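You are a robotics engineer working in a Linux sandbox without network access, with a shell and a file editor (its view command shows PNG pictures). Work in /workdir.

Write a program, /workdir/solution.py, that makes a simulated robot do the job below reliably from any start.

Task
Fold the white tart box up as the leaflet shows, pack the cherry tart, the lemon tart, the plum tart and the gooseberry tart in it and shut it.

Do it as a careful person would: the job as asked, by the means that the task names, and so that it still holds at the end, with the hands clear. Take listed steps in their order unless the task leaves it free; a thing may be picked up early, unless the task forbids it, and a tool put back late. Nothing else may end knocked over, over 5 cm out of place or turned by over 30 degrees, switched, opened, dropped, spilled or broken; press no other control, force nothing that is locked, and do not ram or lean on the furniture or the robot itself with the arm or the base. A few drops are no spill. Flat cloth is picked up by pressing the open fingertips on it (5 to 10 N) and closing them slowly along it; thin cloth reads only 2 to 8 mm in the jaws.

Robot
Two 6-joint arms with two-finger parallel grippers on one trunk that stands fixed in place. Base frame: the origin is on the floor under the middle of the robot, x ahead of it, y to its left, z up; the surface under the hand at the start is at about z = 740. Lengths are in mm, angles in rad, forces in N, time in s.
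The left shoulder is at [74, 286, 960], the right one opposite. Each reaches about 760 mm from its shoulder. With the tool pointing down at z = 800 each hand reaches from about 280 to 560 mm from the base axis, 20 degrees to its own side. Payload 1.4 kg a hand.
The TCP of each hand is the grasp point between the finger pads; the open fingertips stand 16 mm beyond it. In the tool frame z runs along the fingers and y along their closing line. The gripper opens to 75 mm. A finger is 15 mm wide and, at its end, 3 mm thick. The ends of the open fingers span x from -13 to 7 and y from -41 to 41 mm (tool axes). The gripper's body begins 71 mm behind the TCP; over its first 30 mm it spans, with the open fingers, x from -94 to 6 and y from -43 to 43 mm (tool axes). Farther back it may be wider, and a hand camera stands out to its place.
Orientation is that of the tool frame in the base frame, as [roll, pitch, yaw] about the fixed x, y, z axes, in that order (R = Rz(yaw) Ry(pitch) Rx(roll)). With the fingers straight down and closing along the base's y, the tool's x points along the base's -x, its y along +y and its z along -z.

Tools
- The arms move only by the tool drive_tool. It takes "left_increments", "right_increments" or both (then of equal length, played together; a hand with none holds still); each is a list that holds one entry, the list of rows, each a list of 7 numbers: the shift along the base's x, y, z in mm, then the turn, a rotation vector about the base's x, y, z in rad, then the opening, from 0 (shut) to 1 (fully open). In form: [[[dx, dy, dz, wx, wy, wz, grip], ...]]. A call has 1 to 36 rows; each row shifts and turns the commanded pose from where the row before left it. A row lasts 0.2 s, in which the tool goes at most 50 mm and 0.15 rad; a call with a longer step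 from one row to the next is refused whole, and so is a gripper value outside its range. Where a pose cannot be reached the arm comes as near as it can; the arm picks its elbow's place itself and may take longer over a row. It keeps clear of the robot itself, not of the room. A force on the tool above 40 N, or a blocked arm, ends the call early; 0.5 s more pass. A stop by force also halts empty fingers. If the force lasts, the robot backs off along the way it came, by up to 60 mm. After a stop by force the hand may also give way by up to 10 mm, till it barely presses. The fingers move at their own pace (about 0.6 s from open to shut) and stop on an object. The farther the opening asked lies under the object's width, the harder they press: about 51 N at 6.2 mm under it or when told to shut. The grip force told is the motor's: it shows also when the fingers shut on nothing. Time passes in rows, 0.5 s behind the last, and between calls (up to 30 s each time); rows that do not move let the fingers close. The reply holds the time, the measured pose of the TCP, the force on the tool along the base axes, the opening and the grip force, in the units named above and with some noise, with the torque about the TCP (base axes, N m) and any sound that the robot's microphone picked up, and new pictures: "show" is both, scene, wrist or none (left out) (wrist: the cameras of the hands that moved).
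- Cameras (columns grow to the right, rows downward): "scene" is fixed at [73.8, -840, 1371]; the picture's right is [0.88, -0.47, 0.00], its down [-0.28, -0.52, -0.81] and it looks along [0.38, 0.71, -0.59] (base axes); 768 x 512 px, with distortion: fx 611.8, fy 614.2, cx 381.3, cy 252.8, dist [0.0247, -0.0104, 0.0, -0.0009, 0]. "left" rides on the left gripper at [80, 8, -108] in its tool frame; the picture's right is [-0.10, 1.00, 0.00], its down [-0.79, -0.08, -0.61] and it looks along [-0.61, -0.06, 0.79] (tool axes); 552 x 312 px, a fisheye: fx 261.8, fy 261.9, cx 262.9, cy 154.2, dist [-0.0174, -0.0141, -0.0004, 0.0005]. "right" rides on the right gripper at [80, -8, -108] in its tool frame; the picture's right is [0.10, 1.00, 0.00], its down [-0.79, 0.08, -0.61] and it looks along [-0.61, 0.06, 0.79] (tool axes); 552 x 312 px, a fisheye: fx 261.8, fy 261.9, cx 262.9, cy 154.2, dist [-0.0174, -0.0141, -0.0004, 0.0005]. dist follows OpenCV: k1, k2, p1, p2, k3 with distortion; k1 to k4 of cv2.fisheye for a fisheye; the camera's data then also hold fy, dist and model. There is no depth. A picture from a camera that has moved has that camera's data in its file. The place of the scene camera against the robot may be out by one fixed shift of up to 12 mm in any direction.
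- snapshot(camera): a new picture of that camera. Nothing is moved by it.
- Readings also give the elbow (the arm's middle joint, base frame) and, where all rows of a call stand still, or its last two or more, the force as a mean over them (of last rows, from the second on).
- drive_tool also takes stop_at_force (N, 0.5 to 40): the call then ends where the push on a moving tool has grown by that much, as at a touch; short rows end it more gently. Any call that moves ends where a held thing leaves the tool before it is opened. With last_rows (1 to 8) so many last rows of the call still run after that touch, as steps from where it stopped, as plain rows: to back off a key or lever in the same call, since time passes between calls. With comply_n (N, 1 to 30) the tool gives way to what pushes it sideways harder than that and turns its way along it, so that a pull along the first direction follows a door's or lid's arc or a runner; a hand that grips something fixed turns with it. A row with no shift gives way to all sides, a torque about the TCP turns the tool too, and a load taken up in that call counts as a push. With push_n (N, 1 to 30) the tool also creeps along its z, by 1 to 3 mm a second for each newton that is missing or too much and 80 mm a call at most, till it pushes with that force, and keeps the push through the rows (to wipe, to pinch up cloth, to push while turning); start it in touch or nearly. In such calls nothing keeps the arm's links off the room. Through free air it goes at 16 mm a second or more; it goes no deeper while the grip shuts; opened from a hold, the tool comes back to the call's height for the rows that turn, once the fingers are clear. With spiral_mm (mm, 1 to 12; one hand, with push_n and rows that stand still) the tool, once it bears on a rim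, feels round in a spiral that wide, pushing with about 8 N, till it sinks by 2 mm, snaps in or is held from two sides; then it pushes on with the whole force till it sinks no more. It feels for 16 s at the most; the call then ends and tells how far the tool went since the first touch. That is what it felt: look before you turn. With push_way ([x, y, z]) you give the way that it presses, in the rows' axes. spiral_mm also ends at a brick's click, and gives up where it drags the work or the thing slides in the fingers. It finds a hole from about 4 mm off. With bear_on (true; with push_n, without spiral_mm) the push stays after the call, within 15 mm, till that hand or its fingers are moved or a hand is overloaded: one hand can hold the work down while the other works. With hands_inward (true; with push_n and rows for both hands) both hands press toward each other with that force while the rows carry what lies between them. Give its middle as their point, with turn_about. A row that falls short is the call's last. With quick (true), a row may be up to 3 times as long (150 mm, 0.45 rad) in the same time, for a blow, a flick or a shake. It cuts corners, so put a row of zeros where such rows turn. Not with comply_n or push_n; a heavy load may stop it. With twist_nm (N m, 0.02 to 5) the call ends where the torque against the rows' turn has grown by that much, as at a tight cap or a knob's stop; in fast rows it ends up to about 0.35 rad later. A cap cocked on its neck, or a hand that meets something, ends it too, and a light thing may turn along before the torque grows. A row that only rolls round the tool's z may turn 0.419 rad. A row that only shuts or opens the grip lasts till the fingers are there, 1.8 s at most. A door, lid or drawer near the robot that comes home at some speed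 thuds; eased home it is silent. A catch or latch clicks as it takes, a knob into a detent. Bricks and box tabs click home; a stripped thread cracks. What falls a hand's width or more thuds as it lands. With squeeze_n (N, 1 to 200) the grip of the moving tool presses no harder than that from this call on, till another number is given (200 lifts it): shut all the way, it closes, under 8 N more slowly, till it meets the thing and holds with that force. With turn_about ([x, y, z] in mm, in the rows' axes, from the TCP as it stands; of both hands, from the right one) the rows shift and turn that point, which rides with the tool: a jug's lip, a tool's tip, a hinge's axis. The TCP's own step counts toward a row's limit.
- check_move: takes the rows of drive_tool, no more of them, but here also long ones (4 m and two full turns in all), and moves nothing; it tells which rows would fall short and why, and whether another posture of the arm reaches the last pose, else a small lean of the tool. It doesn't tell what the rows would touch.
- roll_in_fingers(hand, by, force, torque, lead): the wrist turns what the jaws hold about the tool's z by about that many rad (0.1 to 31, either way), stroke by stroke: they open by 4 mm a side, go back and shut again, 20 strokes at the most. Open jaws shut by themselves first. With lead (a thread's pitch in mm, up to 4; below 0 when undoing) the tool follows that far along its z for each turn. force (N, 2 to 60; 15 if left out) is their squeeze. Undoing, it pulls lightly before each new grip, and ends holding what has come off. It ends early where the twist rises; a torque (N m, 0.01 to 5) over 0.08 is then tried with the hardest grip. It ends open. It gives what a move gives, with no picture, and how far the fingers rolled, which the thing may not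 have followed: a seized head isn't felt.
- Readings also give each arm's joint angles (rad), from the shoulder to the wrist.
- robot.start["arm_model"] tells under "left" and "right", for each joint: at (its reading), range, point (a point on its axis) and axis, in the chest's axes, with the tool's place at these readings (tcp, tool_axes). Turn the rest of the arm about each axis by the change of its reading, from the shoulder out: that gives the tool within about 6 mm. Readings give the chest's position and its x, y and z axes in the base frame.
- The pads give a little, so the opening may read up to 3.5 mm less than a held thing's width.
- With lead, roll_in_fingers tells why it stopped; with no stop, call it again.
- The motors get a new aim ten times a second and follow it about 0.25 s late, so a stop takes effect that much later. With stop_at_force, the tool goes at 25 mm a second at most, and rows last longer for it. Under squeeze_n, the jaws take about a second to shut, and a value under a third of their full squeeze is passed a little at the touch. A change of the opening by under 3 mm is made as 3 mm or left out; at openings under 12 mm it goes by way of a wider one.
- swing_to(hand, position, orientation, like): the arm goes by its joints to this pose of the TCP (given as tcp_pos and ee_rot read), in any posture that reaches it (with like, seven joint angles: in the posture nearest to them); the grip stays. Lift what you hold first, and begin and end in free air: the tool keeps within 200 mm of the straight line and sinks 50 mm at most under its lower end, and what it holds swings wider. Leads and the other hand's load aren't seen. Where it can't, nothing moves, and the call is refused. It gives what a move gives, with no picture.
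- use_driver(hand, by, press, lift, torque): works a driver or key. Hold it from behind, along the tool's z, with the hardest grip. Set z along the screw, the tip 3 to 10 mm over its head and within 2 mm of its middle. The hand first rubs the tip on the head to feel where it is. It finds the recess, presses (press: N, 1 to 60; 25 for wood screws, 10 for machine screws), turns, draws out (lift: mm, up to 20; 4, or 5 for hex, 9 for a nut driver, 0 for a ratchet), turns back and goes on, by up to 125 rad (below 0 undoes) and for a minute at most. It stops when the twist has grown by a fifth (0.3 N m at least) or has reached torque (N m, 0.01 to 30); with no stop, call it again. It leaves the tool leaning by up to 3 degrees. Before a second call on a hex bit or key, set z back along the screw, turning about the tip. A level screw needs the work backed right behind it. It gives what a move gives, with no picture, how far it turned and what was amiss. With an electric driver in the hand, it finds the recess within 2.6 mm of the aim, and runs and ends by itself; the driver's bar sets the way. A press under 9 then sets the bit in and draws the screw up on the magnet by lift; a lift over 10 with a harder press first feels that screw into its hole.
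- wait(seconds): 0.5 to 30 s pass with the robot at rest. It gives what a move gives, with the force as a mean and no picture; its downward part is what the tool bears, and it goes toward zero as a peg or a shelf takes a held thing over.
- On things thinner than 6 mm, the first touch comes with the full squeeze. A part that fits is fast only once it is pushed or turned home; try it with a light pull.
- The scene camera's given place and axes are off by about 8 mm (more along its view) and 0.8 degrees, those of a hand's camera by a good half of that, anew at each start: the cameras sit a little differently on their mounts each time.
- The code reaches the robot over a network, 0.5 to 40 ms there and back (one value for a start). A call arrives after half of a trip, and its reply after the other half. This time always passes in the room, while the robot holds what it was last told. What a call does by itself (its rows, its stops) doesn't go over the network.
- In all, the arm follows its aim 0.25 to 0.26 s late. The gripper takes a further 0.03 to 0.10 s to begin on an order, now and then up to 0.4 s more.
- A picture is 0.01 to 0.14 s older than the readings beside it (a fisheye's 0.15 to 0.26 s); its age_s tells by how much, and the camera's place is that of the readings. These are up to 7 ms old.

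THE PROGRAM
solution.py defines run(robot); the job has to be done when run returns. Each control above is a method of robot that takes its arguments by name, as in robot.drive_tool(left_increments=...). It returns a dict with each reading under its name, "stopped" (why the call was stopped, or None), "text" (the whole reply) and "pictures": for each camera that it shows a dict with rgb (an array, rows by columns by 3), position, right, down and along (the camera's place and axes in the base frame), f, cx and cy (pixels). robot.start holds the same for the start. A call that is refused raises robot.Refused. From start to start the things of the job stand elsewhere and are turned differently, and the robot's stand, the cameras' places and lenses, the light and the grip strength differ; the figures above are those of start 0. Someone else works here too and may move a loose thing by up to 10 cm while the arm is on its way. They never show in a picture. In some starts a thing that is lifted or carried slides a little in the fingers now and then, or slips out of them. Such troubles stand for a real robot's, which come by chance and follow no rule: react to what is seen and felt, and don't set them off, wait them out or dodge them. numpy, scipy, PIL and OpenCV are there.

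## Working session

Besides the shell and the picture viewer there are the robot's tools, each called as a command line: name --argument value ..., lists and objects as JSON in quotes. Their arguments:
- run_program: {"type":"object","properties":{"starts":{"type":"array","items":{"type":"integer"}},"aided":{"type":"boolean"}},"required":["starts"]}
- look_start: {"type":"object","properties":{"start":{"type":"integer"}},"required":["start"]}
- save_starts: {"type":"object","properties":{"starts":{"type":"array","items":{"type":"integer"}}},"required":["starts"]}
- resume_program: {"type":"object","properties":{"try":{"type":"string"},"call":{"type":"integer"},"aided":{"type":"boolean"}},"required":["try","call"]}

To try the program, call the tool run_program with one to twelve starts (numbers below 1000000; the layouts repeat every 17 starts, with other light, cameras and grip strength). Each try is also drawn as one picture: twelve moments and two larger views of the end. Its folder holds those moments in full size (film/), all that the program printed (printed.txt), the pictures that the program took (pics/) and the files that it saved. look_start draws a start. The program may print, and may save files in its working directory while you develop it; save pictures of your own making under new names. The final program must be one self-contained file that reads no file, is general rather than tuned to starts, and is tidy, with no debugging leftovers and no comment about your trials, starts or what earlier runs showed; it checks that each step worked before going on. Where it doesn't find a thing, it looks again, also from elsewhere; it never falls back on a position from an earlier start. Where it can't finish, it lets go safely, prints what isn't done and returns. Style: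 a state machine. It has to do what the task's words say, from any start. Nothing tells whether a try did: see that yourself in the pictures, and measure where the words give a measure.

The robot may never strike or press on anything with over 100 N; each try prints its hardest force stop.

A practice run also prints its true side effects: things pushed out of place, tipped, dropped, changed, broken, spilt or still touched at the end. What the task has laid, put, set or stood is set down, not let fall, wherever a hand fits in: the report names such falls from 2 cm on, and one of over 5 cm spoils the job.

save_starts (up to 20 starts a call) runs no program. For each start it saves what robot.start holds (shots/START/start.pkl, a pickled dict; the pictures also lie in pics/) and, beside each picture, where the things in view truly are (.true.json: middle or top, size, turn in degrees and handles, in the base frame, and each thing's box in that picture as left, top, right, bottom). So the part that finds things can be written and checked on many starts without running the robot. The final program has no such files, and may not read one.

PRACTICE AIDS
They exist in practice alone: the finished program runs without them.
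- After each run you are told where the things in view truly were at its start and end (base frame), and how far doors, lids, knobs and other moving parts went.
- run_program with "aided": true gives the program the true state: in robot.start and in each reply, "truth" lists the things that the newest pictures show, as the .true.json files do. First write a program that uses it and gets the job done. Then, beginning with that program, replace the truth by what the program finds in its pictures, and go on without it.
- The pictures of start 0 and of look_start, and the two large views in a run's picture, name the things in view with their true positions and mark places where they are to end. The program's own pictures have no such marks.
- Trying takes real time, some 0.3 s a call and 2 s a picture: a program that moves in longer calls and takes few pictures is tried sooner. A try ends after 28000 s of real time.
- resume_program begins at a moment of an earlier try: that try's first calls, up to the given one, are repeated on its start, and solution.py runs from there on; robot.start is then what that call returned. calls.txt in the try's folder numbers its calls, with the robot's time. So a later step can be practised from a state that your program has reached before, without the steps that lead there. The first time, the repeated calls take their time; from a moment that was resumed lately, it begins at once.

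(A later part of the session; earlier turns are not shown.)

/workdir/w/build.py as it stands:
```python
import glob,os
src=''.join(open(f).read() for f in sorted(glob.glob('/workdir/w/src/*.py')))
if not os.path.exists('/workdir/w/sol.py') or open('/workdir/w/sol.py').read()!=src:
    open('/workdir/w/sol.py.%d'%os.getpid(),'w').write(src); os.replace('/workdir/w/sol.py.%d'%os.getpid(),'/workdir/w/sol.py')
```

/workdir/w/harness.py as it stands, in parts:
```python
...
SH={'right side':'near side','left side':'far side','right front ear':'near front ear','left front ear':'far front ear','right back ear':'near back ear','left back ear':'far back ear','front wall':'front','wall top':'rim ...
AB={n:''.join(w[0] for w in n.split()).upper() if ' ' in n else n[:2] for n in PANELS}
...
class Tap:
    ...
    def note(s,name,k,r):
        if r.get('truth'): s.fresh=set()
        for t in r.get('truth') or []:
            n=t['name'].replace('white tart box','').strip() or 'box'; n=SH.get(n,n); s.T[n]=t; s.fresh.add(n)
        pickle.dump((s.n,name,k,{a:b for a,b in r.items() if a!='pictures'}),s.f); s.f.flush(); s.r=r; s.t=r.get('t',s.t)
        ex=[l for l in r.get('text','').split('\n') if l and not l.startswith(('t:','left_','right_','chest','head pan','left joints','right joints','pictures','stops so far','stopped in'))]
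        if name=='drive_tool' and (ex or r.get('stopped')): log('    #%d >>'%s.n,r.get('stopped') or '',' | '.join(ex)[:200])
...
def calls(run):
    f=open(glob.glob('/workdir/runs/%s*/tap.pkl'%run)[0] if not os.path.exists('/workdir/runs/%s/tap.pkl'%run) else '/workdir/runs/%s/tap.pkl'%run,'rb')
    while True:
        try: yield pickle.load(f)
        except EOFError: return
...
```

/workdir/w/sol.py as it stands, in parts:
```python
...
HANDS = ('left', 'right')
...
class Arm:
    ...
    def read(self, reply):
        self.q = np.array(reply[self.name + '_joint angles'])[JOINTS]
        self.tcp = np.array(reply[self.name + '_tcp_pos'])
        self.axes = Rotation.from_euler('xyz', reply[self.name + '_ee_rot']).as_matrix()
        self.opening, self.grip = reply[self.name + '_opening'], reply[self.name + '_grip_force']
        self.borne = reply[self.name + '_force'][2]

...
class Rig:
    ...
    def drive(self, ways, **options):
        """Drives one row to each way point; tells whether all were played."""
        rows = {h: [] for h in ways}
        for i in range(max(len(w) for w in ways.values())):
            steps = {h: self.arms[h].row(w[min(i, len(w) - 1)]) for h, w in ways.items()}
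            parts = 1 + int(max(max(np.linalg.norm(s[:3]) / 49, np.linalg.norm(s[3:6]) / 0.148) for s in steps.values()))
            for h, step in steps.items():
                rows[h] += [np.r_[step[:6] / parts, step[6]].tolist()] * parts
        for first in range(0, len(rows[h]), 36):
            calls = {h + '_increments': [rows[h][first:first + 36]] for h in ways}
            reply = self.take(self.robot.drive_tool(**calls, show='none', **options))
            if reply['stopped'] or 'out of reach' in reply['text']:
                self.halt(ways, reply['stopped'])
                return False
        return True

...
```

```bash
cd /workdir/w; export OMP_NUM_THREADS=1 OPENBLAS_NUM_THREADS=1; cat > x66.py <<'E'
from harness import *
a=sys.argv[1:]
for n,name,k,r in calls(a[0].replace('s','_start')):
    if int(a[1])<=n<=int(a[2]) and 't' in r:
        print('---',n,name,r['t'],{x:y for x,y in k.items() if 'incre' not in x})
        for h in HANDS:
            print('   ',h,r[h+'_tcp_pos'],r[h+'_ee_rot'],r[h+'_force'],r[h+'_opening'],r[h+'_grip_force'])
        if len(a)>3:
            for h in HANDS:
                if h+'_increments' in k:
                    print(np.round(np.array(k[h+'_increments'][0]),2))
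        for t in r.get('truth') or []:
            if t['name']=='white tart box': print('    box',t.get('centre'),t.get('yaw'),t.get('tilt'),t.get('size'))
        print('   ',{AB.get(SH.get(t['name'].replace('white tart box','').strip(),''),t['name'][-14:]):round(t['now']) for t in r.get('truth') or [] if 'now' in t})
E
python x66.py 121s231 220 224 | cut -c1-260; python x66.py 121s231 223 223 v | head -30; ls ../runs/121_start231 ../runs/121_start231/film | head -40
```

```text
--- 220 drive_tool 491.0 {'show': 'none', 'squeeze_n': 28}
    left [484.9, 93.2, 795.5] [-3.109, 0.504, 1.55] [2.0, 0.9, -0.6] 2.3 31.1
    right [382.9, -236.4, 757.9] [3.138, 0.087, -2.009] [1.1, 1.7, 14.3] 0.0 11.4
    box [393.0, -10.0, 742.0] 178.0 0 [163.0, 173.0, 3.0]
    {'li': 0, 'FFE': 0, 'fl': 0, 'FW': 0, 'NW': 0, 'fr': 0, 'ri': 0, 'in': 0, 'ba': 0, 'FS': 82}
--- 221 drive_tool 497.2 {'show': 'none'}
    left [455.5, 19.0, 794.1] [-3.065, 0.396, -2.075] [-0.7, 0.9, 0.4] 2.3 30.8
    right [382.9, -236.4, 757.8] [3.138, 0.087, -2.009] [1.1, 0.7, 15.3] 0.0 11.3
    box [393.0, -10.0, 742.0] 178.0 0 [163.0, 173.0, 3.0]
    {'li': 0, 'FFE': 151, 'FS': 87, 'fl': 0, 'FW': 0, 'NW': 0, 'fr': 0, 'ba': 0, 'ri': 0, 'FBE': 90}
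--- 222 wait 517.7 {'seconds': 20}
    left [455.9, 19.1, 793.9] [-3.066, 0.396, -2.075] [-1.0, 1.9, 1.2] 2.3 30.8
    right [383.0, -236.8, 757.8] [3.136, 0.087, -2.012] [-0.6, 1.2, 13.8] 0.0 11.4
    box [393.0, -10.0, 742.0] 178.0 0 [163.0, 173.0, 3.0]
    {'li': 0, 'FFE': 151, 'FS': 87, 'fl': 0, 'FW': 0, 'NW': 0, 'fr': 0, 'ba': 0, 'ri': 0, 'FBE': 90}
--- 223 drive_tool 522.5 {'show': 'none'}
    left [436.4, 56.2, 859.0] [-3.06, 0.49, 3.089] [-1.1, 0.7, -0.6] 75.0 0.1
    right [383.6, -234.9, 757.8] [3.129, 0.094, -2.012] [-0.2, 1.1, 12.7] 0.0 12.1
    box [280.0, -28.0, 742.0] -155.0 0 [163.0, 173.0, 3.0]
    {'li': 1, 'FW': 1, 'fl': 1, 'NW': 1, 'ba': -1, 'FS': 72, 'NBE': 0, 'FFE': 90, 'FBE': 90, 'fr': 0}
--- 224 drive_tool 525.2 {'show': 'none'}
    left [436.6, 55.6, 859.8] [-3.058, 0.492, 3.089] [-0.1, -0.5, -0.7] 75.0 0.0
    right [384.1, -238.8, 833.6] [3.14, 0.089, -2.021] [0.4, 0.0, -0.8] 0.0 11.9
    box [197.0, -118.0, 496.0] -105.0 64 [163.0, 173.0, 3.0]
    {'fl': 1, 'FW': 1, 'li': -1, 'NW': 1, 'ba': -1, 'FBE': 90, 'NBE': 0, 'FS': 72, 'NS': 79}
--- 223 drive_tool 522.5 {'show': 'none'}
    left [436.4, 56.2, 859.0] [-3.06, 0.49, 3.089] [-1.1, 0.7, -0.6] 75.0 0.1
    right [383.6, -234.9, 757.8] [3.129, 0.094, -2.012] [-0.2, 1.1, 12.7] 0.0 12.1
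[[-1.6  0.8  8.7  0.  -0.  -0.1  0. ]
 [-3.   2.4  0.8  0.  -0.  -0.1  0. ]
 [-2.8  2.7  0.5 -0.  -0.  -0.1  0. ]
 [-1.9  2.8  0.7  0.  -0.  -0.1  0. ]
 [-1.9  2.8  0.7  0.  -0.  -0.1  0. ]
 [-1.9  2.8  0.7  0.  -0.  -0.1  0. ]
 [-1.1  3.2  0.7  0.  -0.  -0.1  0. ]
 [-1.1  3.3  0.6  0.  -0.  -0.1  0. ]
 [-1.1  3.3  0.6  0.  -0.  -0.1  0. ]
 [-0.3  3.5  0.5  0.  -0.  -0.1  0. ]
 [-0.2  3.5  0.5  0.  -0.  -0.1  0. ]
 [-0.2  3.5  0.4  0.  -0.  -0.1  0. ]
 [ 0.1  1.4  0.1  0.  -0.  -0.   0.4]
 [ 0.   0.   0.   0.   0.   0.   0.4]
 [ 0.   0.   0.   0.   0.   0.   0.4]
 [ 2.  -1.3 13.2 -0.  -0.   0.   0.4]
 [-0.2  0.1 10.  -0.  -0.  -0.   0.4]
 [-0.2  0.1 10.   0.   0.   0.   0.4]
 [-0.2  0.1 10.   0.   0.   0.   0.4]
 [-0.2  0.1 10.   0.   0.   0.   1. ]
 [-0.2  0.1 10.  -0.  -0.  -0.   1. ]]
    box [280.0, -28.0, 742.0] -155.0 0 [163.0, 173.0, 3.0]
    {'li': 1, 'FW': 1, 'fl': 1, 'NW': 1, 'ba': -1, 'FS': 72, 'NBE': 0, 'FFE': 90, 'FBE': 90, 'fr': 0}
../runs/121_start231:
calls.txt
ck_0.pkl
ck_105.pkl
ck_120.pkl
ck_132.pkl
ck_142.pkl
ck_153.pkl
ck_155.pkl
ck_171.pkl
ck_173.pkl
ck_198.pkl
ck_227.pkl
ck_250.pkl
ck_51.pkl
ck_62.pkl
ck_77.pkl
ck_88.pkl
ck_90.pkl
film
film.png
log.txt
look_105.pkl
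look_112.pkl
look_12.pkl
look_124.pkl
look_134.pkl
look_144.pkl
look_155.pkl
look_16.pkl
look_162.pkl
look_173.pkl
look_177.pkl
look_187.pkl
look_198.pkl
look_205.pkl
look_214.pkl
look_225.pkl
look_231.pkl
look_232.pkl
```

```bash
cd /workdir/w; export OMP_NUM_THREADS=1 OPENBLAS_NUM_THREADS=1; python x63.py 121 2>&1 | cut -c1-200 | head -40; grep -v "head pan" ../runs/121_start235/log.txt | cut -c1-200 | sed -n '/pack the tarts/,$p' | grep -v " q0\.[5-9]" | head -50
```

```text
121s234 738 l lem  [0 w43.5 g7.0 dz-8 t0]
121s235 711 r goo  [0 w44.1 g3.9 dz-9 t1] [3 w43.8 g3.2 dz-10 t11 STOP]
121s235 748 l lem  [0 w44.4 g3.2 dz-9 t0] [2 w43.5 g0.0 dz-34 t0]
#693 t1615 pack the tarts
    room 20 (gooseberry,right,-1,30,75) (gooseberry,right,-38,30,64)
    #700 spot_tart  c(435 438) l(542 370)d(-0 -4) p(394 -420)d(-9 -2) g(636 -316)d(-4 -8)
    #705 spot_tart  c(435 438) l(542 370)d(-0 -4) p(394 -420)d(-9 -2) g(640 -319)d(+0 -11)
    #714 >> stopped in row 13 (right hand): the held thing left the tool; the commanded pose is now the measured one 
    carry (205 -364 48) (225 -250 48) (225 -20 48) (167 -25 96) (33 -38 96)
    grip [-3.  0.  0.] w44.1
    #733 count_packed  c(435 438) l(542 370)d(-0 -4) p(394 -420)d(-9 -2) G(432 -11)d(-1 -4)in(33 -33 z12)
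#733 t1703 pack the tarts
    room 20 (lemon,left,98,5,75) (lemon,left,-23,5,64)
    #737 spot_tart  c(435 438)d(-4 -4) p(394 -420)d(-9 -2) l(544 369)d(+2 -5) G(432 -11)d(-1 -4)in(33 -33 z12)
    #742 spot_tart  c(435 438)d(-4 -4) p(394 -420)d(-9 -2) l(546 370)d(+4 -4) G(432 -11)d(-1 -4)in(33 -33 z12)
    UPSET in check_grip < set_down < move_tart < pack
#758 t1737 find the tarts
    #762 count_packed  c(435 438) p(394 -420)d(-9 -2) G(432 -13)d(-1 -6)in(33 -33 z12)
    #785 find_tarts  c(440 438)d(+1 -4) p(392 -422)d(-10 -4) l(545 370)d(+1 -4) G(432 -13)d(-1 -6)in(33 -33 z12)
#785 t1771 pack the tarts
    room 20 (lemon,left,-82,5,75) (lemon,left,-23,5,64)
    #789 spot_tart  c(440 438)d(+1 -4) p(392 -422)d(-10 -4) l(546 369)d(+2 -5) G(432 -13)d(-1 -6)in(33 -33 z12)
    #794 spot_tart  c(440 438)d(+1 -4) p(392 -422)d(-10 -4) l(546 368)d(+2 -6) G(432 -13)d(-1 -6)in(33 -33 z12)
    carry (194 329 48) (90 150 48) (53 113 96) (-33 26 96)
    grip [-3.  0.  0.] w41.1
    #820 count_packed  c(440 438)d(+1 -4) p(392 -422)d(-10 -4) L(359 38)d(+0 -4)in(-33 26 z12) G(431 -12)d(-2 -5)in(33 -33 z12)
#820 t1818 pack the tarts
    room 18 (cherry,left,20,5,75) (cherry,left,52,5,64)
    #824 spot_tart  p(392 -422)d(-10 -4) c(440 440)d(+2 -2) L(359 38)d(+0 -4)in(-33 26 z12) G(431 -12)d(-2 -5)in(33 -33 z12)
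    #828 spot_tart  p(392 -422)d(-10 -4) c(441 438)d(+2 -4) L(359 38)d(+0 -4)in(-33 26 z12) G(431 -12)d(-2 -5)in(33 -33 z12)
    carry (100 412 48) (-0 150 48) (-0 150 96) (-33 -38 96)
    grip [-3.  0.  0.] w43.8
    #854 count_packed  p(392 -422)d(-10 -4) C(368 -29)d(-2 -5)in(-31 -41 z12) L(359 37)d(-0 -5)in(-33 26 z12) G(431 -12)d(-2 -5)in(33 -33 z12)
#854 t1864 pack the tarts
    room 18 (plum,right,-20,18,75) (plum,right,52,18,64)
    #861 spot_tart  p(393 -424)d(-10 -6) C(368 -29)d(-2 -5)in(-31 -41 z12) L(359 37)d(-0 -5)in(-33 26 z12) G(431 -12)d(-2 -5)in(33 -33 z12)
    #866 spot_tart  p(394 -423)d(-10 -5) C(368 -29)d(-2 -5)in(-31 -41 z12) L(359 37)d(-0 -5)in(-33 26 z12) G(431 -12)d(-2 -5)in(33 -33 z12)
    carry (-55 -436 48) (200 -250 48) (182 -28 48) (182 -28 118) (22 15 141)
    grip [-3.  0.  0.] w45.0
    #897 count_packed  C(368 -29)d(-4 -5)in(-31 -42 z12) L(359 37)d(-2 -5)in(-33 25 z12) P(427 49)d(-3 -6)in(37 30 z12) G(431 -12)d(-4 -5)in(34 -33 z12)
#897 t1948 shut the lid
    room 29 (left,90,-35,0) (right,20)
    room 40 (left,5)
#939 t2017 shut the lid
    room 40 (left,0,20)
#961 t2079 shut the lid
END #984 t2124 (397 21 y7) d(-3 -7 -0.2) fr=89/89 ri=86/82 in=93/101! ba=87/90 li=91/89 fl=89/91 NS=89/90 NFE=90/95 NBE=?/91 NW=88/88 FS=89/89 FFE=90/91 FBE=?/91 FW=88/86
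```

```bash
cd /workdir/w; cat src/a_arm.py; cat x61.py; cat r207.py
```

```text
"""Folds the white tart box, packs the four tarts in it and shuts it.

Lengths are in mm, forces in N, joint angles in rad; tool and fold angles are in degrees.
"""
import contextlib
import copy
import functools
import itertools
from collections import Counter, namedtuple

import cv2
import numpy as np
from scipy.spatial.distance import cdist
from scipy.spatial.transform import Rotation

X, Y, Z = np.eye(3)
TABLE = 740.0
HANDS = ('left', 'right')


class Trouble(Exception):
    """The job cannot go on."""


class Upset(Exception):
    """Things are not as the step in hand took them to be."""


# ---------------------------------------------------------------- geometry

def vec(*v):
    return np.array(v, float)


def unit(v):
    return v / (np.linalg.norm(v, axis=-1, keepdims=True) + 1e-12)


def sin(deg):
    return np.sin(np.radians(deg))


def cos(deg):
    return np.cos(np.radians(deg))


def rot(w):
    return cv2.Rodrigues(np.array(w, float))[0]


def turn(axis, deg):
    return rot(axis * np.radians(deg))


def rotvec(R):
    return Rotation.from_matrix(R).as_rotvec()


def ori(yaw=0, pitch=0, roll=0):
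    """Tool axes: fingers down and camera toward -x at zero; pitch leans the hand to the camera's side."""
    return turn(Z, yaw) @ turn(X, roll) @ turn(Y, 180 - pitch)


def other(hand):
    return HANDS[hand == 'left']


# ---------------------------------------------------------------- the arms

JOINTS = [0, 1, 3, 4, 5, 6]
SERVO = vec(80, 80, 80, 10, 10, 10) * 1000
FLEX = vec(0.05, 0.05, 0.12, 0.07, 0.07, 0.1) / SERVO
FRICTION = vec(3.5, 12, 7.5, 6.5, 7.5, 5.5) / 1000
LEVER = vec(1.5, 2, 1.5, 1, 1, 0.5)
SHOULDER, UPPER, FORE, WRIST, ELBOW_SET = 20.0, 264.0, 252.24, 74.0, 0.2402
WRIST_IN_TOOL = vec(-44.05, 0, -166.3)
OPEN, AJAR = 75.0, 30.0
TIP = vec(0, 0, 16)
PALM = vec(-94, 0, -62)

# Spheres that wrap a hand and forearm: link, centre, radius, and the way they ride with the fingers.
HULL = np.array(
    [(0, x, s * y, z, r, s * ride) for s in (-1, 1) for x, y, z, r, ride in (
        (-3, 2, 10, 7, 1), (-7, 6, -18, 11, 1), (-5, 14, -46, 12, 1), (-35, 8, -42, 12, 1),
        (-90, 25, -62, 7, -1), (2, 33, -76, 6, 1), (-50, 44, -86, 8, 0), (-92, 33, -82, 9, 0))]
    + [(0, -44, 0, -100, 28, 0), (0, -43, 0, -159, 32, 0), (0, 88, 0, -124, 15, 0), (0, 40, 0, -125, 9, 0),
       (1, 72, 0, 0, 32, 0), (1, 13, 0, 4, 31, 0), (2, 0, 8, 8, 48, 0), (2, 0, 70, 50, 31, 0),
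       (3, 0, 9, -14, 49, 0), (3, 0, 0, -95, 32, 0), (3, 0, 0, -170, 30, 0)])
HULL_LINK, HULL_RADIUS = HULL[:, 0].astype(int), HULL[:, 4]

Way = namedtuple('Way', 'at R opening force point', defaults=(np.zeros(3), TIP))
Way.__doc__ = 'The tool with axes R, its own spot `point` at `at`, exerting `force` there.'


class Arm:
    """One arm: its kinematics, what is known of its errors, and what it was last told."""

    def __init__(self, name, start):
        self.name = name
        self.side = 1 if name == 'left' else -1
        self.root = vec(60, 300 * self.side, 960)
        self.limits = np.array(start['arm_model'][name]['range'])[JOINTS]
        self.errors = np.zeros(18)
        self.holding, self.span = None, 0.0
        self.read(start)
        self.let_go()

    def read(self, reply):
        self.q = np.array(reply[self.name + '_joint angles'])[JOINTS]
        self.tcp = np.array(reply[self.name + '_tcp_pos'])
        self.axes = Rotation.from_euler('xyz', reply[self.name + '_ee_rot']).as_matrix()
        self.opening, self.grip = reply[self.name + '_opening'], reply[self.name + '_grip_force']
        self.borne = reply[self.name + '_force'][2]

    def let_go(self):
        """Takes the present readings as the command, as the robot does after a stop."""
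        self.command = self.tcp, self.axes
        self.aim = self.q.copy()
        self.lead = np.zeros(6)
        self.torque = np.zeros(6)
        self.force = np.zeros(3)
        self.asked = min(self.opening, OPEN)

    @property
    def offset(self):
        return self.errors[:6] + self.errors[6:12]

    def true_joints(self):
        return self.q + self.offset - FLEX * self.torque

    def told(self, q, torque):
        """The joint angles to ask for, so that the joints stand at q under these torques."""
        return q - self.offset + (FLEX + 1 / SERVO) * torque

    def forward(self, q):
        """The TCP, the tool's axes, and a point on and the direction of each joint's axis."""
        s = self.side
        out = vec(np.cos(q[0]), -s * np.sin(q[0]), 0)
        across = vec(-out[1], out[0], 0)
        link = lambda a: np.sin(a) * out + np.cos(a) * Z
        shoulder = self.root + SHOULDER * out
        elbow = shoulder + UPPER * link(q[1])
        cuff = elbow + FORE * link(q[1] + q[2] - ELBOW_SET)
        lean = q[1] + q[2] + q[3]
        wrist = cuff + WRIST * link(lean)
        n = link(lean + np.pi / 2)
        z = np.sin(q[4]) * link(lean) - s * np.cos(q[4]) * across
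        m = np.cos(q[4]) * s * link(lean) + np.sin(q[4]) * across
        c6, s6 = np.cos(q[5]), s * np.sin(q[5])
        R = np.array([c6 * n - s6 * m, s6 * n + c6 * m, z]).T
        return (wrist - R @ WRIST_IN_TOOL, R, np.array([self.root, shoulder, elbow, cuff, wrist, wrist]),
                np.array([-s * Z, across, across, across, -s * n, -s * z]))

    def inverse(self, tcp, R):
        """The joint angles for a pose, and the reach that is left over."""
        s = self.side
        w = tcp + R @ WRIST_IN_TOOL - self.root
        a = np.arctan2(w[1], w[0])
        out, across, z = vec(np.cos(a), np.sin(a), 0), vec(-np.sin(a), np.cos(a), 0), R[:, 2]
        lean = np.arctan2(z @ out, z[2]) % (2 * np.pi)
        n = np.cos(lean) * out - np.sin(lean) * Z
        r, h = w @ out - SHOULDER - WRIST * np.sin(lean), w[2] - WRIST * np.cos(lean)
        d = np.hypot(r, h)
        bend = np.arccos(np.clip((d * d - UPPER ** 2 - FORE ** 2) / (2 * UPPER * FORE), -1, 1))
        up = np.arctan2(r, h) - np.arctan2(FORE * np.sin(bend), UPPER + FORE * np.cos(bend))
        q = vec(-s * a, up, bend + ELBOW_SET, lean - up - bend - ELBOW_SET,
                np.arccos(np.clip(-s * z @ across, -1, 1)), s * np.arctan2(n @ R[:, 1], n @ R[:, 0]))
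        return q, UPPER + FORE - d

    def solve(self, way):
        """True joint angles and joint torques for a way point, and how far it is from being out of reach.

        A nearly stretched arm follows its orders badly, and one that is told far beyond what it touches stops.
        """
        q, spare = self.inverse(way.at - way.R @ way.point, way.R)
        torque = np.zeros(6)
        if np.any(way.force):
            _, _, points, axes = self.forward(q)
            torque = np.cross(axes, way.at - points) @ way.force
        told = self.told(q, torque)
        low, high = np.minimum(told, q - self.offset + 0.03), np.maximum(told, q - self.offset - 0.03)
        room = min(*200 * (low - self.limits[:, 0]), *200 * (self.limits[:, 1] - high), 60 * (low[2] - ELBOW_SET - 0.2))
        return q, torque, min(room + min(spare, 0), 100 * (0.52 - np.linalg.norm(torque / SERVO * LEVER)))

    def links(self, q):
        """Origins and axes of the tool, the wrist, the cuff and the forearm."""
        tcp, R, points, axes = self.forward(q)
        pairs = ((self.side * axes[4], R[:, 2]), (axes[3], unit(points[4] - points[3])),
                 (axes[3], unit(points[3] - points[2])))
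        return points[[0, 4, 3, 3]] + np.outer([1, 0, 0, 0], tcp - points[0]), \
            np.array([R] + [np.array([x, np.cross(z, x), z]).T for x, z in pairs])

    def hull(self, q, opening):
        origins, frames = self.links(q)
        centres = HULL[:, 1:4] + np.outer(HULL[:, 5], Y) * opening / 2
        return origins[HULL_LINK] + np.einsum('nij,nj->ni', frames[HULL_LINK], centres)

    def here(self, point=TIP):
        """The way point that the arm is holding."""
        tcp, R = self.forward(self.aim + self.offset)[:2]
        return Way(tcp + R @ point, R, self.asked, self.force, point)

    def shortfall(self, way):
        """How far the tool is from a way point, and the further force that would take it there."""
        tcp, R, points, axes = self.forward(self.true_joints())
        miss = way.at - tcp - R @ way.point
        J = np.cross(axes, way.at - points)
        return miss, np.linalg.solve(J.T @ (J * (FLEX + 1 / SERVO)[:, None]), miss)

    def row(self, way):
        """The drive row that takes the arm on to a way point, with friction and give allowed for."""
        q, self.torque, _ = self.solve(way)
        aim = q - self.offset
        self.lead = np.clip(self.lead + 8 * (aim - self.aim), -FRICTION, FRICTION)
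        self.aim, self.force, self.asked = aim, way.force, self.span if self.holding else way.opening
        tcp, R = self.forward(self.told(q, self.torque) + self.lead)[:2]
        row = [*(tcp - self.command[0]), *rotvec(R @ self.command[1].T), np.clip(self.asked / OPEN, 0, 1)]
        self.command = tcp, R
        return np.array(row)

    def correct(self):
        """Makes up for what the joints fell short of their aim in free air; gives the miss at the fingertips."""
        miss = self.aim - self.q
        wrong = np.abs(miss) > 0.0015
        overshot = np.where(miss * self.lead < 0, 0.4 * miss.clip(-0.008, 0.008), 0)
        self.command = self.forward(self.aim + self.lead - (miss - overshot) * wrong)[:2]
        self.lead = np.where(wrong, np.sign(miss) * FRICTION, self.lead)
        (a, A), (b, B) = self.forward(self.aim)[:2], self.forward(self.q)[:2]
        return np.linalg.norm(a - b + (A - B) @ TIP)
from harness import *
run,n0,n1,h,tn=sys.argv[1],int(sys.argv[2]),int(sys.argv[3]),sys.argv[4],sys.argv[5]
for n,name,k,r in calls(run.replace('s','_start')):
    if n0<=n<=n1 and name!='snapshot':
        T={t['name'][:3]:t for t in r.get('truth') or [] if t['name'].endswith(' tart')}; t=T.get(tn)
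        rows=k.get(h+'_increments',[[]])[0]
        print(n,name[:5],'t%.1f'%r['t'],len(rows),'ask',sorted(set(round(75*x[6],1) for x in rows)),'sq',k.get('squeeze_n'),'w%.1f g%.1f'%(r[h+'_opening'],r[h+'_grip_force']),'F',vec(*r[h+'_force']),t and vec(*t['centre'])-r[h+'_tcp_pos'],t and t.get('tilt'),(r.get('stopped') or '')[:50])
import sys; sys.path.insert(0,'/workdir/w')
from harness import *
def state(robot):
    j=load('115_start207',699,robot); j.robot.n=717
    for a in j.arms.values(): a.read(robot.start); a.let_go()
    b=j.box; b.origin=vec(388,-2,b.origin[2]); b.R=turn(Z,2.4-b.yaw)@b.R; b.loosen(shift=5,yaw=2)
    del j.table.tarts['plum']; j.dropped['plum']=j.arms['right'].tcp*(1,1,0)+TABLE*Z
    log('slip at',j.arms['right'].tcp); j.withdraw(); return j
def run(robot):
    j=state(robot); sol.DETOURS['find the tarts']=3; STOP[0]=len(STATES)-1; j.work()
```

```bash
cd /workdir/w; export OMP_NUM_THREADS=1 OPENBLAS_NUM_THREADS=1; python x61.py 121s235 742 820 left lem | cut -c1-170 | awk '$1<760 || $1>793'
```

```text
743 drive t1714.9 1 ask [75.0] sq None w74.7 g0.0 F [-2.3 -0.2 -0.1] [  1.    4.7 -48.8] 0 
744 drive t1715.8 2 ask [75.0] sq None w74.7 g0.0 F [ 0.8 -0.3  0.6] [ -2.1   3.1 -15.6] 0 
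745 drive t1716.6 1 ask [75.0] sq None w74.7 g0.1 F [-2.5 -0.4  0.4] [ 2.8  7.4 -9.2] 0 
746 drive t1717.3 1 ask [75.0] sq None w74.7 g0.0 F [-1.3  0.9  0.2] [ 2.   4.4 -9.4] 0 
747 drive t1718.1 1 ask [75.0] sq None w74.7 g0.2 F [ 2.3 -0.5 -0.3] [ 0.4  5.  -8. ] 0 
748 drive t1722.6 12 ask [0.0] sq 3 w44.4 g3.2 F [0.5 0.1 0.1] [ 2.1  5.5 -9.4] 0 
749 drive t1724.0 4 ask [0.0] sq 3 w44.4 g3.2 F [0.8 0.5 0.8] [ 2.1  5.5 -9.5] 0 
750 drive t1725.1 3 ask [44.0] sq None w43.5 g0.0 F [-0.1 -0.5 -0.8] [  2.2   5.4 -34.2] 0 
751 drive t1726.6 5 ask [44.0] sq None w43.5 g0.0 F [ 0.  -0.6 -1.1] [  2.    5.3 -34.3] 0 
752 drive t1728.2 5 ask [44.0] sq None w43.5 g0.0 F [-0.2  0.4 -1.6] [  1.8   5.3 -34.4] 0 
753 drive t1729.7 5 ask [44.0] sq None w43.5 g0.1 F [ 0.1  0.5 -0.6] [  1.7   5.2 -34.6] 0 
754 drive t1731.3 5 ask [44.0] sq None w43.5 g0.0 F [ 0.2  1.  -1.1] [  1.6   5.1 -34.4] 0 
755 drive t1732.8 5 ask [44.0] sq None w43.5 g0.0 F [-0.7 -0.4  0.3] [  1.5   5.  -34.5] 0 
756 drive t1734.4 4 ask [75.0] sq None w74.7 g0.2 F [ 0.9  0.  -0.7] [  1.    5.2 -35.7] 0 
757 drive t1735.7 4 ask [75.0] sq None w74.7 g0.1 F [ 1.1  0.3 -0.2] [  1.    5.1 -35.8] 0 
758 drive t1736.9 3 ask [75.0] sq None w74.7 g0.1 F [-2.3 -0.8 -0.2] [   3.2    5.5 -114.6] 0 
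759 drive t1737.6 1 ask [75.0] sq None w74.7 g0.0 F [-0.5  0.4 -1.5] [   3.7    5.6 -115.3] 0 
795 drive t1783.0 1 ask [75.0] sq None w74.7 g0.0 F [-3.4 -0.3  0. ] [ -2.2   1.9 -46.8] 0 
796 drive t1784.0 2 ask [75.0] sq None w74.7 g0.0 F [-0.6  0.  -0.2] [ -2.6   2.3 -11.2] 0 
797 drive t1784.7 1 ask [75.0] sq None w74.7 g0.1 F [0.4 0.  0. ] [-1.4 -0.8 -8.5] 0 
798 drive t1785.5 1 ask [75.0] sq None w74.7 g0.0 F [-0.4  0.2 -0.3] [-4.8  0.5 -8.3] 0 
799 drive t1786.2 1 ask [75.0] sq None w74.7 g0.1 F [ 3.1  0.7 -0.1] [-1.7 -1.3 -9.5] 0 
800 drive t1791.1 12 ask [0.0] sq 3 w41.1 g2.4 F [ 0.4 -0.2  0.4] [ -2.7  -2.5 -10.3] 0 
801 drive t1792.5 4 ask [0.0] sq 3 w41.1 g1.9 F [-0.5  0.2  0.3] [ -2.7  -2.5 -10.4] 0 
802 drive t1793.6 3 ask [40.7] sq None w41.1 g2.5 F [-0.9  0.4 -1. ] [ -1.8  -2.8 -10.2] 0 
803 drive t1800.8 21 ask [40.7] sq None w41.1 g2.1 F [-0.1  0.3 -0.9] [  1.7  -1.3 -10.4] 1 
804 drive t1801.7 2 ask [40.7] sq 3 w41.1 g2.2 F [-0.2  0.8 -0.7] [  2.1  -0.3 -10.3] 1 
806 drive t1802.7 1 ask [40.7] sq None w41.1 g2.4 F [-0.2  0.2 -0.5] [  1.8   0.1 -10.1] 1 
807 drive t1803.6 2 ask [40.7] sq None w41.1 g2.2 F [-0.9  0.   0.1] [  1.   -1.7 -10.1] 0 
808 drive t1804.4 1 ask [40.7] sq None w41.1 g1.9 F [ 0.9 -0.4  0.3] [  2.1  -0.4 -10.5] 0 
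809 drive t1805.1 1 ask [40.7] sq None w41.1 g2.1 F [ 1.6 -0.4 -0.7] [  0.8  -2.  -10.7] 0 
810 drive t1806.3 3 ask [40.7] sq None w41.1 g2.4 F [ 0.4 -0.3 -0.4] [ 3.2  0.3 -9.7] 0 
811 drive t1807.0 1 ask [40.7] sq None w41.1 g2.1 F [-0.6 -0.2 -1. ] [  0.9  -1.2 -11.2] 1 
812 drive t1807.7 1 ask [40.7] sq None w41.1 g2.5 F [ 0.5  0.3 -0.8] [  1.5   0.2 -10.4] 1 
813 drive t1808.5 1 ask [40.7] sq None w41.1 g2.1 F [-0.1 -0.4  0. ] [  3.1   0.  -10.8] 1 
814 drive t1809.8 4 ask [40.7] sq None w41.1 g1.4 F [-0.3  0.4  0.4] [ 2.5  0.3 -9.8] 0 
815 drive t1811.4 4 ask [64.0] sq None w64.2 g0.1 F [-1.6  1.9 -0.8] [  3.1  -0.1 -10.7] 0 
816 drive t1813.7 9 ask [64.0] sq None w64.2 g0.1 F [ 0.1  0.6 -1.2] [   5.8   -1.6 -133.2] 0 
817 drive t1814.5 1 ask [64.0] sq None w64.2 g0.0 F [ 0.2  0.7 -0.8] [   5.7   -1.6 -133.4] 0 
818 drive t1817.0 10 ask [75.0] sq None w75.0 g0.1 F [-1.9  1.8 -0.6] [ -44.9   -6.  -142.5] 0 
819 drive t1818.0 2 ask [75.0] sq 200 w75.0 g0.2 F [-1.9  0.1 -0.2] [ -45.    -6.  -142.7] 0 
```

```bash
cd /workdir/w; export OMP_NUM_THREADS=1 OPENBLAS_NUM_THREADS=1; cat x63.py; cat x56.py; ls ../runs/121_start235 | grep -v "ck_\|look_"; tail -5 ../runs/121_start235/printed.txt | cut -c1-200; ls -d ../runs/1[01][0-9]_* ../runs/12* | sed 's/.*runs.//; s/_start.*//' | uniq -c | tr '\n' ';'
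```

```text
from harness import *
for pre in sys.argv[1:]:
  for d in sorted(glob.glob('/workdir/runs/%s*'%pre)):
    if not os.path.exists(d+'/tap.pkl'): continue
    run=os.path.basename(d); cur=None
    for n,name,k,r in calls(run):
        if name not in('drive_tool','swing_to'): continue
        hs=[h for h in HANDS if h+'_increments' in k] or [k.get('hand')]
        T={t['name'][:3]:t for t in r.get('truth') or [] if t['name'].endswith(' tart')}
        for h in hs:
            ask=75*k[h+'_increments'][0][-1][6] if h+'_increments' in k else None
            if cur is None and k.get('squeeze_n')==3 and ask is not None and ask<46 and T:
                tn=min(T,key=lambda t:np.linalg.norm(vec(*T[t]['centre'])-r[h+'_tcp_pos'])); cur=[h,tn,n,[]]
            if cur and cur[0]==h:
                if ask is not None and ask>50:
                    L=cur[3]; o=''; last=None; c=0
                    for e in L:
                        if last is None or abs(e[1]-last[1])>0.7 or e[2]>6.3 or e[5]:
                            o+=' [%d w%.1f g%.1f dz%s t%s%s]'%(e[0]-cur[2],e[1],e[2],'?' if e[3] is None else '%.0f'%e[3],e[4],' STOP'*e[5]); last=e; c+=1+e[5]+(e[2]>6.3)
                    if c>1: print(run.replace('_start','s'),cur[2],cur[0][0],cur[1],o[:230])
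                    cur=None
                else:
                    t=T.get(cur[1]); cur[3].append((n,r[h+'_opening'],r[h+'_grip_force'],t and t['centre'][2]-r[h+'_tcp_pos'][2],t and t.get('tilt'),bool(r.get('stopped'))))
from harness import *
for pre in sys.argv[1:]:
  for d in sorted(glob.glob('/workdir/runs/%s*'%pre)):
    if not os.path.exists(d+'/tap.pkl'): continue
    run=os.path.basename(d); cur=None; sq={}
    for n,name,k,r in calls(run):
        if name not in('drive_tool','swing_to'): continue
        hs=[h for h in HANDS if h+'_increments' in k] or [k.get('hand')]
        T={t['name'][:3]:t for t in r.get('truth') or [] if t['name'].endswith(' tart')}
        for h in hs:
            ask=75*k[h+'_increments'][0][-1][6] if h+'_increments' in k else None
            if cur is None and k.get('squeeze_n')==3 and ask is not None and ask<46 and T:
                tn=min(T,key=lambda t:np.linalg.norm(vec(*T[t]['centre'])-r[h+'_tcp_pos'])); cur=[h,tn,n,[]]
            if cur and cur[0]==h:
                if ask is not None and ask>50:
                    L=cur[3]; o=''; last=None
                    for e in L:
                        if last is None or abs(e[1]-last[1])>0.7 or e[2]>3.6 or (e[3] is not None and last[3] is not None and abs(e[3]-last[3])>3.5):
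                            o+=' [%d w%.1f g%.1f dz%s t%s]'%(e[0]-cur[2],e[1],e[2],'?' if e[3] is None else '%.0f'%e[3],e[4]); last=e
                    print(run.replace('_start','s'),cur[2],cur[0][0],cur[1],o); cur=None
                else:
                    t=T.get(cur[1]); cur[3].append((n,r[h+'_opening'],r[h+'_grip_force'],t and t['centre'][2]-r[h+'_tcp_pos'][2],t and t.get('tilt')))
calls.txt
film
film.png
log.txt
pics
printed.txt
solution.py
tap.pkl
The box is folded, packed and shut.
      1 100;      1 101;      2 102;     12 103;      1 104;      1 105;      1 106;      1 107;      1 108;      1 109;      1 110;     12 111;     12 112;      1 113;     10 114;      1 115;      1 116;      1 117;      1 118;     12 119;     12 120;     12 121;
```

```bash
cd /workdir/w; export OMP_NUM_THREADS=1 OPENBLAS_NUM_THREADS=1; python x56.py 121 2>&1 | cut -c1-150; python x56.py 111 112 119 2>&1 | awk '{print $4, $6}' | sed 's/w//' | python -c "
import sys,collections,numpy as np
D=collections.defaultdict(list)
for l in sys.stdin:
    a=l.split()
    if len(a)==2: D[a[0]].append(float(a[1]))
for k,v in D.items(): print(k,sorted(v))
"
```

```text
121s214 793 r goo  [0 w44.3 g3.2 dz-9 t0] [8 w44.3 g3.8 dz-9 t1]
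121s214 839 r goo  [0 w43.2 g5.1 dz-10 t0] [1 w43.2 g5.4 dz-10 t0] [2 w43.2 g4.3 dz-10 t1] [3 w43.2 g4.8 dz-10 t2] [4 w43.2 g4.4 dz-11 t1] [6 w43.2 g4
121s214 878 l lem  [0 w45.1 g2.5 dz-21 t0]
121s214 914 r plu  [0 w44.0 g3.5 dz-9 t0] [3 w44.0 g3.7 dz-12 t17] [4 w44.0 g3.9 dz-11 t1] [5 w44.0 g3.7 dz-11 t1] [7 w44.0 g3.7 dz-12 t1] [8 w44.0 g3
121s214 949 l che  [0 w43.2 g5.2 dz-14 t0] [1 w43.2 g4.5 dz-14 t0] [2 w43.2 g4.8 dz-14 t0] [3 w43.2 g4.7 dz-18 t1] [4 w43.2 g4.6 dz-19 t1] [6 w43.2 g5
121s222 100 l che  [0 w47.8 g1.9 dz-10 t0]
121s222 647 l lem  [0 w47.8 g1.7 dz-12 t0]
121s222 696 r goo  [0 w45.2 g3.7 dz-12 t0] [2 w45.2 g4.3 dz-12 t1] [4 w45.2 g3.8 dz-14 t0] [10 w45.2 g3.9 dz-14 t0] [11 w45.2 g4.0 dz-14 t0] [13 w45.2
121s222 736 l che  [0 w46.6 g3.0 dz-10 t0] [8 w46.6 g3.7 dz-9 t1]
121s222 773 r plu  [0 w45.2 g3.7 dz-12 t0] [1 w45.2 g4.1 dz-12 t0] [7 w45.2 g3.7 dz-14 t1] [8 w45.2 g3.9 dz-13 t0] [14 w45.2 g3.7 dz-14 t1] [15 w45.2 
121s223 113 r plu  [0 w43.8 g5.5 dz-12 t0] [1 w43.8 g4.8 dz-12 t0] [2 w43.8 g4.9 dz-13 t0] [3 w43.8 g4.8 dz-12 t0] [4 w43.8 g4.8 dz-12 t0] [6 w43.8 g4
121s223 144 r goo  [0 w46.5 g2.7 dz-10 t0]
121s223 778 l che  [0 w46.5 g2.2 dz-8 t0] [3 w46.5 g2.4 dz-11 t1]
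121s223 813 l lem  [0 w45.0 g3.0 dz-11 t0]
121s223 851 r plu  [0 w43.5 g5.4 dz-10 t0] [1 w43.5 g5.0 dz-10 t0] [2 w43.5 g5.0 dz-11 t0] [3 w43.5 g5.5 dz-12 t0] [4 w43.5 g5.5 dz-12 t0] [5 w43.5 g5
121s223 894 r goo  [0 w43.5 g5.2 dz-12 t0] [1 w43.5 g5.3 dz-12 t0] [2 w43.5 g4.4 dz-12 t1] [3 w43.5 g4.7 dz-14 t9] [4 w43.5 g5.5 dz-14 t2] [5 w43.5 g4
121s227 110 r plu  [0 w47.5 g2.4 dz-8 t0]
121s227 687 l lem  [0 w45.0 g3.1 dz-13 t0] [11 w45.0 g3.7 dz-14 t1]
121s227 726 r goo  [0 w45.8 g3.0 dz-9 t0]
121s227 767 r plu  [0 w46.5 g2.8 dz-12 t0]
121s227 807 l che  [0 w43.5 g4.6 dz-12 t0] [1 w43.5 g4.8 dz-12 t0] [2 w43.5 g4.8 dz-12 t0] [3 w43.5 g5.0 dz-15 t1] [4 w43.5 g5.4 dz-15 t1] [6 w43.5 g4
121s230 96 r plu  [0 w46.7 g2.1 dz-11 t0]
121s230 616 r goo  [0 w46.4 g2.5 dz-7 t0] [3 w46.4 g2.3 dz-11 t4]
121s230 651 l lem  [0 w46.4 g1.8 dz-8 t0]
121s230 689 r plu  [0 w44.6 g6.0 dz-11 t0] [1 w44.0 g4.0 dz-11 t0] [2 w44.0 g4.1 dz-11 t0] [3 w44.0 g4.6 dz-12 t0] [4 w44.0 g3.7 dz-12 t1] [5 w44.0 g3
121s230 728 l che  [0 w46.2 g2.5 dz-10 t0] [3 w46.2 g2.5 dz-14 t1]
121s232 646 l lem  [0 w46.4 g2.4 dz-8 t0]
121s232 685 r plu  [0 w43.3 g5.1 dz-8 t0] [1 w43.3 g5.4 dz-8 t0] [2 w43.3 g5.1 dz-8 t1] [3 w43.3 g6.0 dz-7 t0] [4 w43.3 g4.9 dz-7 t0] [6 w43.3 g5.6 dz
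121s232 722 l che  [0 w44.1 g4.1 dz-11 t0] [1 w43.9 g3.9 dz-11 t0] [2 w43.9 g3.8 dz-10 t1] [3 w43.9 g4.0 dz-11 t0] [4 w43.9 g4.5 dz-10 t0] [6 w43.9 g4
121s232 768 r goo  [0 w47.5 g1.4 dz-11 t0] [3 w47.5 g3.0 dz-4 t17] [4 w47.5 g2.3 dz-11 t0]
121s233 63 r plu  [0 w42.9 g5.7 dz-10 t0] [1 w42.9 g6.0 dz-10 t0] [2 w42.9 g6.0 dz-10 t0] [3 w42.9 g5.6 dz-11 t0] [4 w42.9 g5.4 dz-11 t0] [6 w42.9 g5.
121s233 122 r goo  [0 w43.2 g5.7 dz-16 t0] [1 w43.2 g5.7 dz-16 t0] [2 w43.2 g5.6 dz-16 t0] [3 w43.2 g5.6 dz-15 t1] [4 w43.2 g5.2 dz-15 t1] [6 w43.2 g5
121s233 756 l lem  [0 w44.2 g4.4 dz-16 t0] [1 w44.2 g5.0 dz-16 t0] [2 w44.2 g3.7 dz-17 t1] [3 w44.2 g4.1 dz-18 t2] [4 w44.2 g3.9 dz-18 t2] [6 w44.2 g4
121s233 795 r plu  [0 w46.1 g2.3 dz-9 t0]
121s233 838 r goo  [0 w43.2 g5.7 dz-10 t0] [1 w43.2 g5.6 dz-10 t0] [2 w43.2 g5.6 dz-10 t0] [3 w43.2 g5.1 dz-10 t12] [4 w43.2 g4.8 dz-10 t1] [5 w43.2 g
121s233 874 l che  [0 w47.4 g1.8 dz-12 t0] [3 w47.4 g2.1 dz-17 t1]
121s234 626 l che  [0 w44.1 g4.5 dz-10 t0] [1 w44.1 g3.7 dz-10 t0] [2 w44.1 g4.1 dz-10 t0] [3 w44.1 g3.9 dz-9 t0] [4 w44.1 g4.8 dz-9 t0] [6 w44.1 g4.3
121s234 665 r goo  [0 w45.0 g3.1 dz-10 t0] [3 w45.0 g2.8 dz-14 t1]
121s234 704 r plu  [0 w43.1 g5.5 dz-12 t0] [1 w43.1 g5.3 dz-12 t0] [2 w43.1 g4.7 dz-13 t0] [3 w43.1 g5.6 dz-14 t7] [4 w43.1 g5.6 dz-16 t2] [5 w43.1 g5
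121s234 738 l lem  [0 w43.5 g7.0 dz-8 t0] [1 w43.1 g5.5 dz-8 t0] [2 w43.1 g5.2 dz-9 t0] [3 w43.1 g5.0 dz-8 t1] [4 w43.1 g4.7 dz-8 t1] [6 w43.1 g5.3 dz
121s235 112 r plu  [0 w46.2 g2.6 dz-8 t0]
121s235 711 r goo  [0 w44.1 g3.9 dz-9 t1] [4 w44.1 g4.0 dz-11 t19] [8 w44.1 g3.8 dz-10 t1]
121s235 748 l lem  [0 w44.4 g3.2 dz-9 t0] [2 w43.5 g0.0 dz-34 t0]
121s235 800 l lem  [0 w41.1 g2.4 dz-10 t0]
121s235 833 l che  [0 w44.1 g4.0 dz-10 t0] [1 w43.8 g3.9 dz-10 t0] [3 w43.8 g3.9 dz-11 t1] [9 w43.8 g3.9 dz-11 t1]
121s235 872 r plu  [0 w45.0 g3.1 dz-9 t0]
121s236 716 r plu  [0 w45.3 g3.1 dz-10 t0] [4 w45.3 g3.9 dz-15 t2]
121s236 751 l che  [0 w46.5 g2.6 dz-10 t0]
121s236 787 l lem  [0 w44.0 g4.1 dz-13 t0] [1 w44.0 g3.7 dz-13 t0] [2 w44.0 g3.7 dz-13 t0] [3 w44.0 g4.0 dz-14 t2] [6 w44.0 g4.4 dz-15 t1] [7 w44.0 g3
121s236 826 r goo  [0 w45.0 g2.8 dz-13 t0]
121s237 98 r plu  [0 w43.3 g4.8 dz-11 t0] [1 w43.3 g4.9 dz-11 t0] [2 w43.3 g4.8 dz-11 t0] [3 w43.3 g4.6 dz-11 t0] [4 w43.3 g4.8 dz-12 t0] [6 w43.3 g4.
121s237 634 r goo  [0 w46.0 g2.2 dz-14 t0] [3 w46.0 g2.0 dz-21 t1] [12 w46.4 g3.4 dz-17 t0]
121s237 669 l che  [0 w43.3 g4.6 dz-6 t0] [1 w43.3 g4.7 dz-7 t0] [2 w43.3 g5.0 dz-8 t1] [3 w43.3 g4.3 dz-8 t1] [4 w43.3 g4.5 dz-8 t1] [6 w43.3 g4.2 dz
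121s237 707 r plu  [0 w44.1 g3.9 dz-12 t0] [2 w44.1 g3.9 dz-12 t1] [3 w44.1 g3.7 dz-13 t7] [4 w44.1 g3.7 dz-13 t2] [7 w44.1 g4.4 dz-12 t2] [9 w44.1 g4
121s237 747 l lem  [0 w44.1 g3.9 dz-9 t0] [1 w44.1 g4.0 dz-9 t0] [2 w44.1 g3.9 dz-9 t0] [3 w44.1 g4.2 dz-10 t0] [4 w44.1 g4.0 dz-10 t0] [6 w44.1 g3.9 
goo [40.8, 42.4, 42.8, 43.2, 43.3, 43.4, 43.5, 43.9, 44.1, 44.2, 44.2, 44.2, 44.5, 45.1, 45.1, 45.2, 45.8, 46.3, 46.3, 46.4, 46.4, 46.4, 46.4, 46.4, 46.4, 46.4, 46.4, 46.5, 46.5, 46.6, 46.6, 46.6, 46.6, 46.7, 46.8, 47.1, 47.2, 47.2, 47.2, 47.3, 47.4, 47.4, 47.5, 47.6, 47.6, 47.7, 47.7, 47.8, 47.9, 47.9, 48.0, 48.0]
lem [43.2, 43.4, 43.5, 43.6, 43.7, 43.7, 43.9, 43.9, 43.9, 43.9, 44.2, 44.2, 44.2, 44.9, 45.0, 45.0, 45.1, 45.1, 45.2, 45.4, 46.2, 46.2, 46.2, 46.5, 46.6, 46.7, 46.8, 46.8, 47.3, 47.3, 47.5, 47.5, 47.5, 47.6, 47.6, 47.6, 47.8, 47.8]
plu [42.9, 43.1, 43.1, 43.2, 43.2, 43.3, 43.4, 43.4, 44.0, 44.2, 44.2, 44.2, 44.2, 44.3, 44.5, 45.0, 45.1, 45.1, 45.3, 46.1, 46.3, 46.4, 46.4, 46.4, 46.5, 46.5, 46.5, 46.5, 46.5, 46.6, 46.6, 46.7, 46.8, 47.1, 47.2, 47.3, 47.5, 47.5, 47.5, 47.5, 47.5, 47.6, 47.6, 47.6, 47.6, 47.6, 47.6, 47.6, 47.7, 47.7, 47.7]
che [43.5, 43.7, 43.8, 43.8, 43.9, 44.0, 44.1, 44.2, 45.1, 45.2, 45.4, 46.3, 46.3, 46.3, 46.4, 46.4, 46.4, 46.4, 46.5, 46.5, 46.5, 46.5, 46.6, 46.6, 47.1, 47.3, 47.3, 47.4, 47.5, 47.5, 47.6, 47.6, 47.6, 47.6, 47.6]
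```

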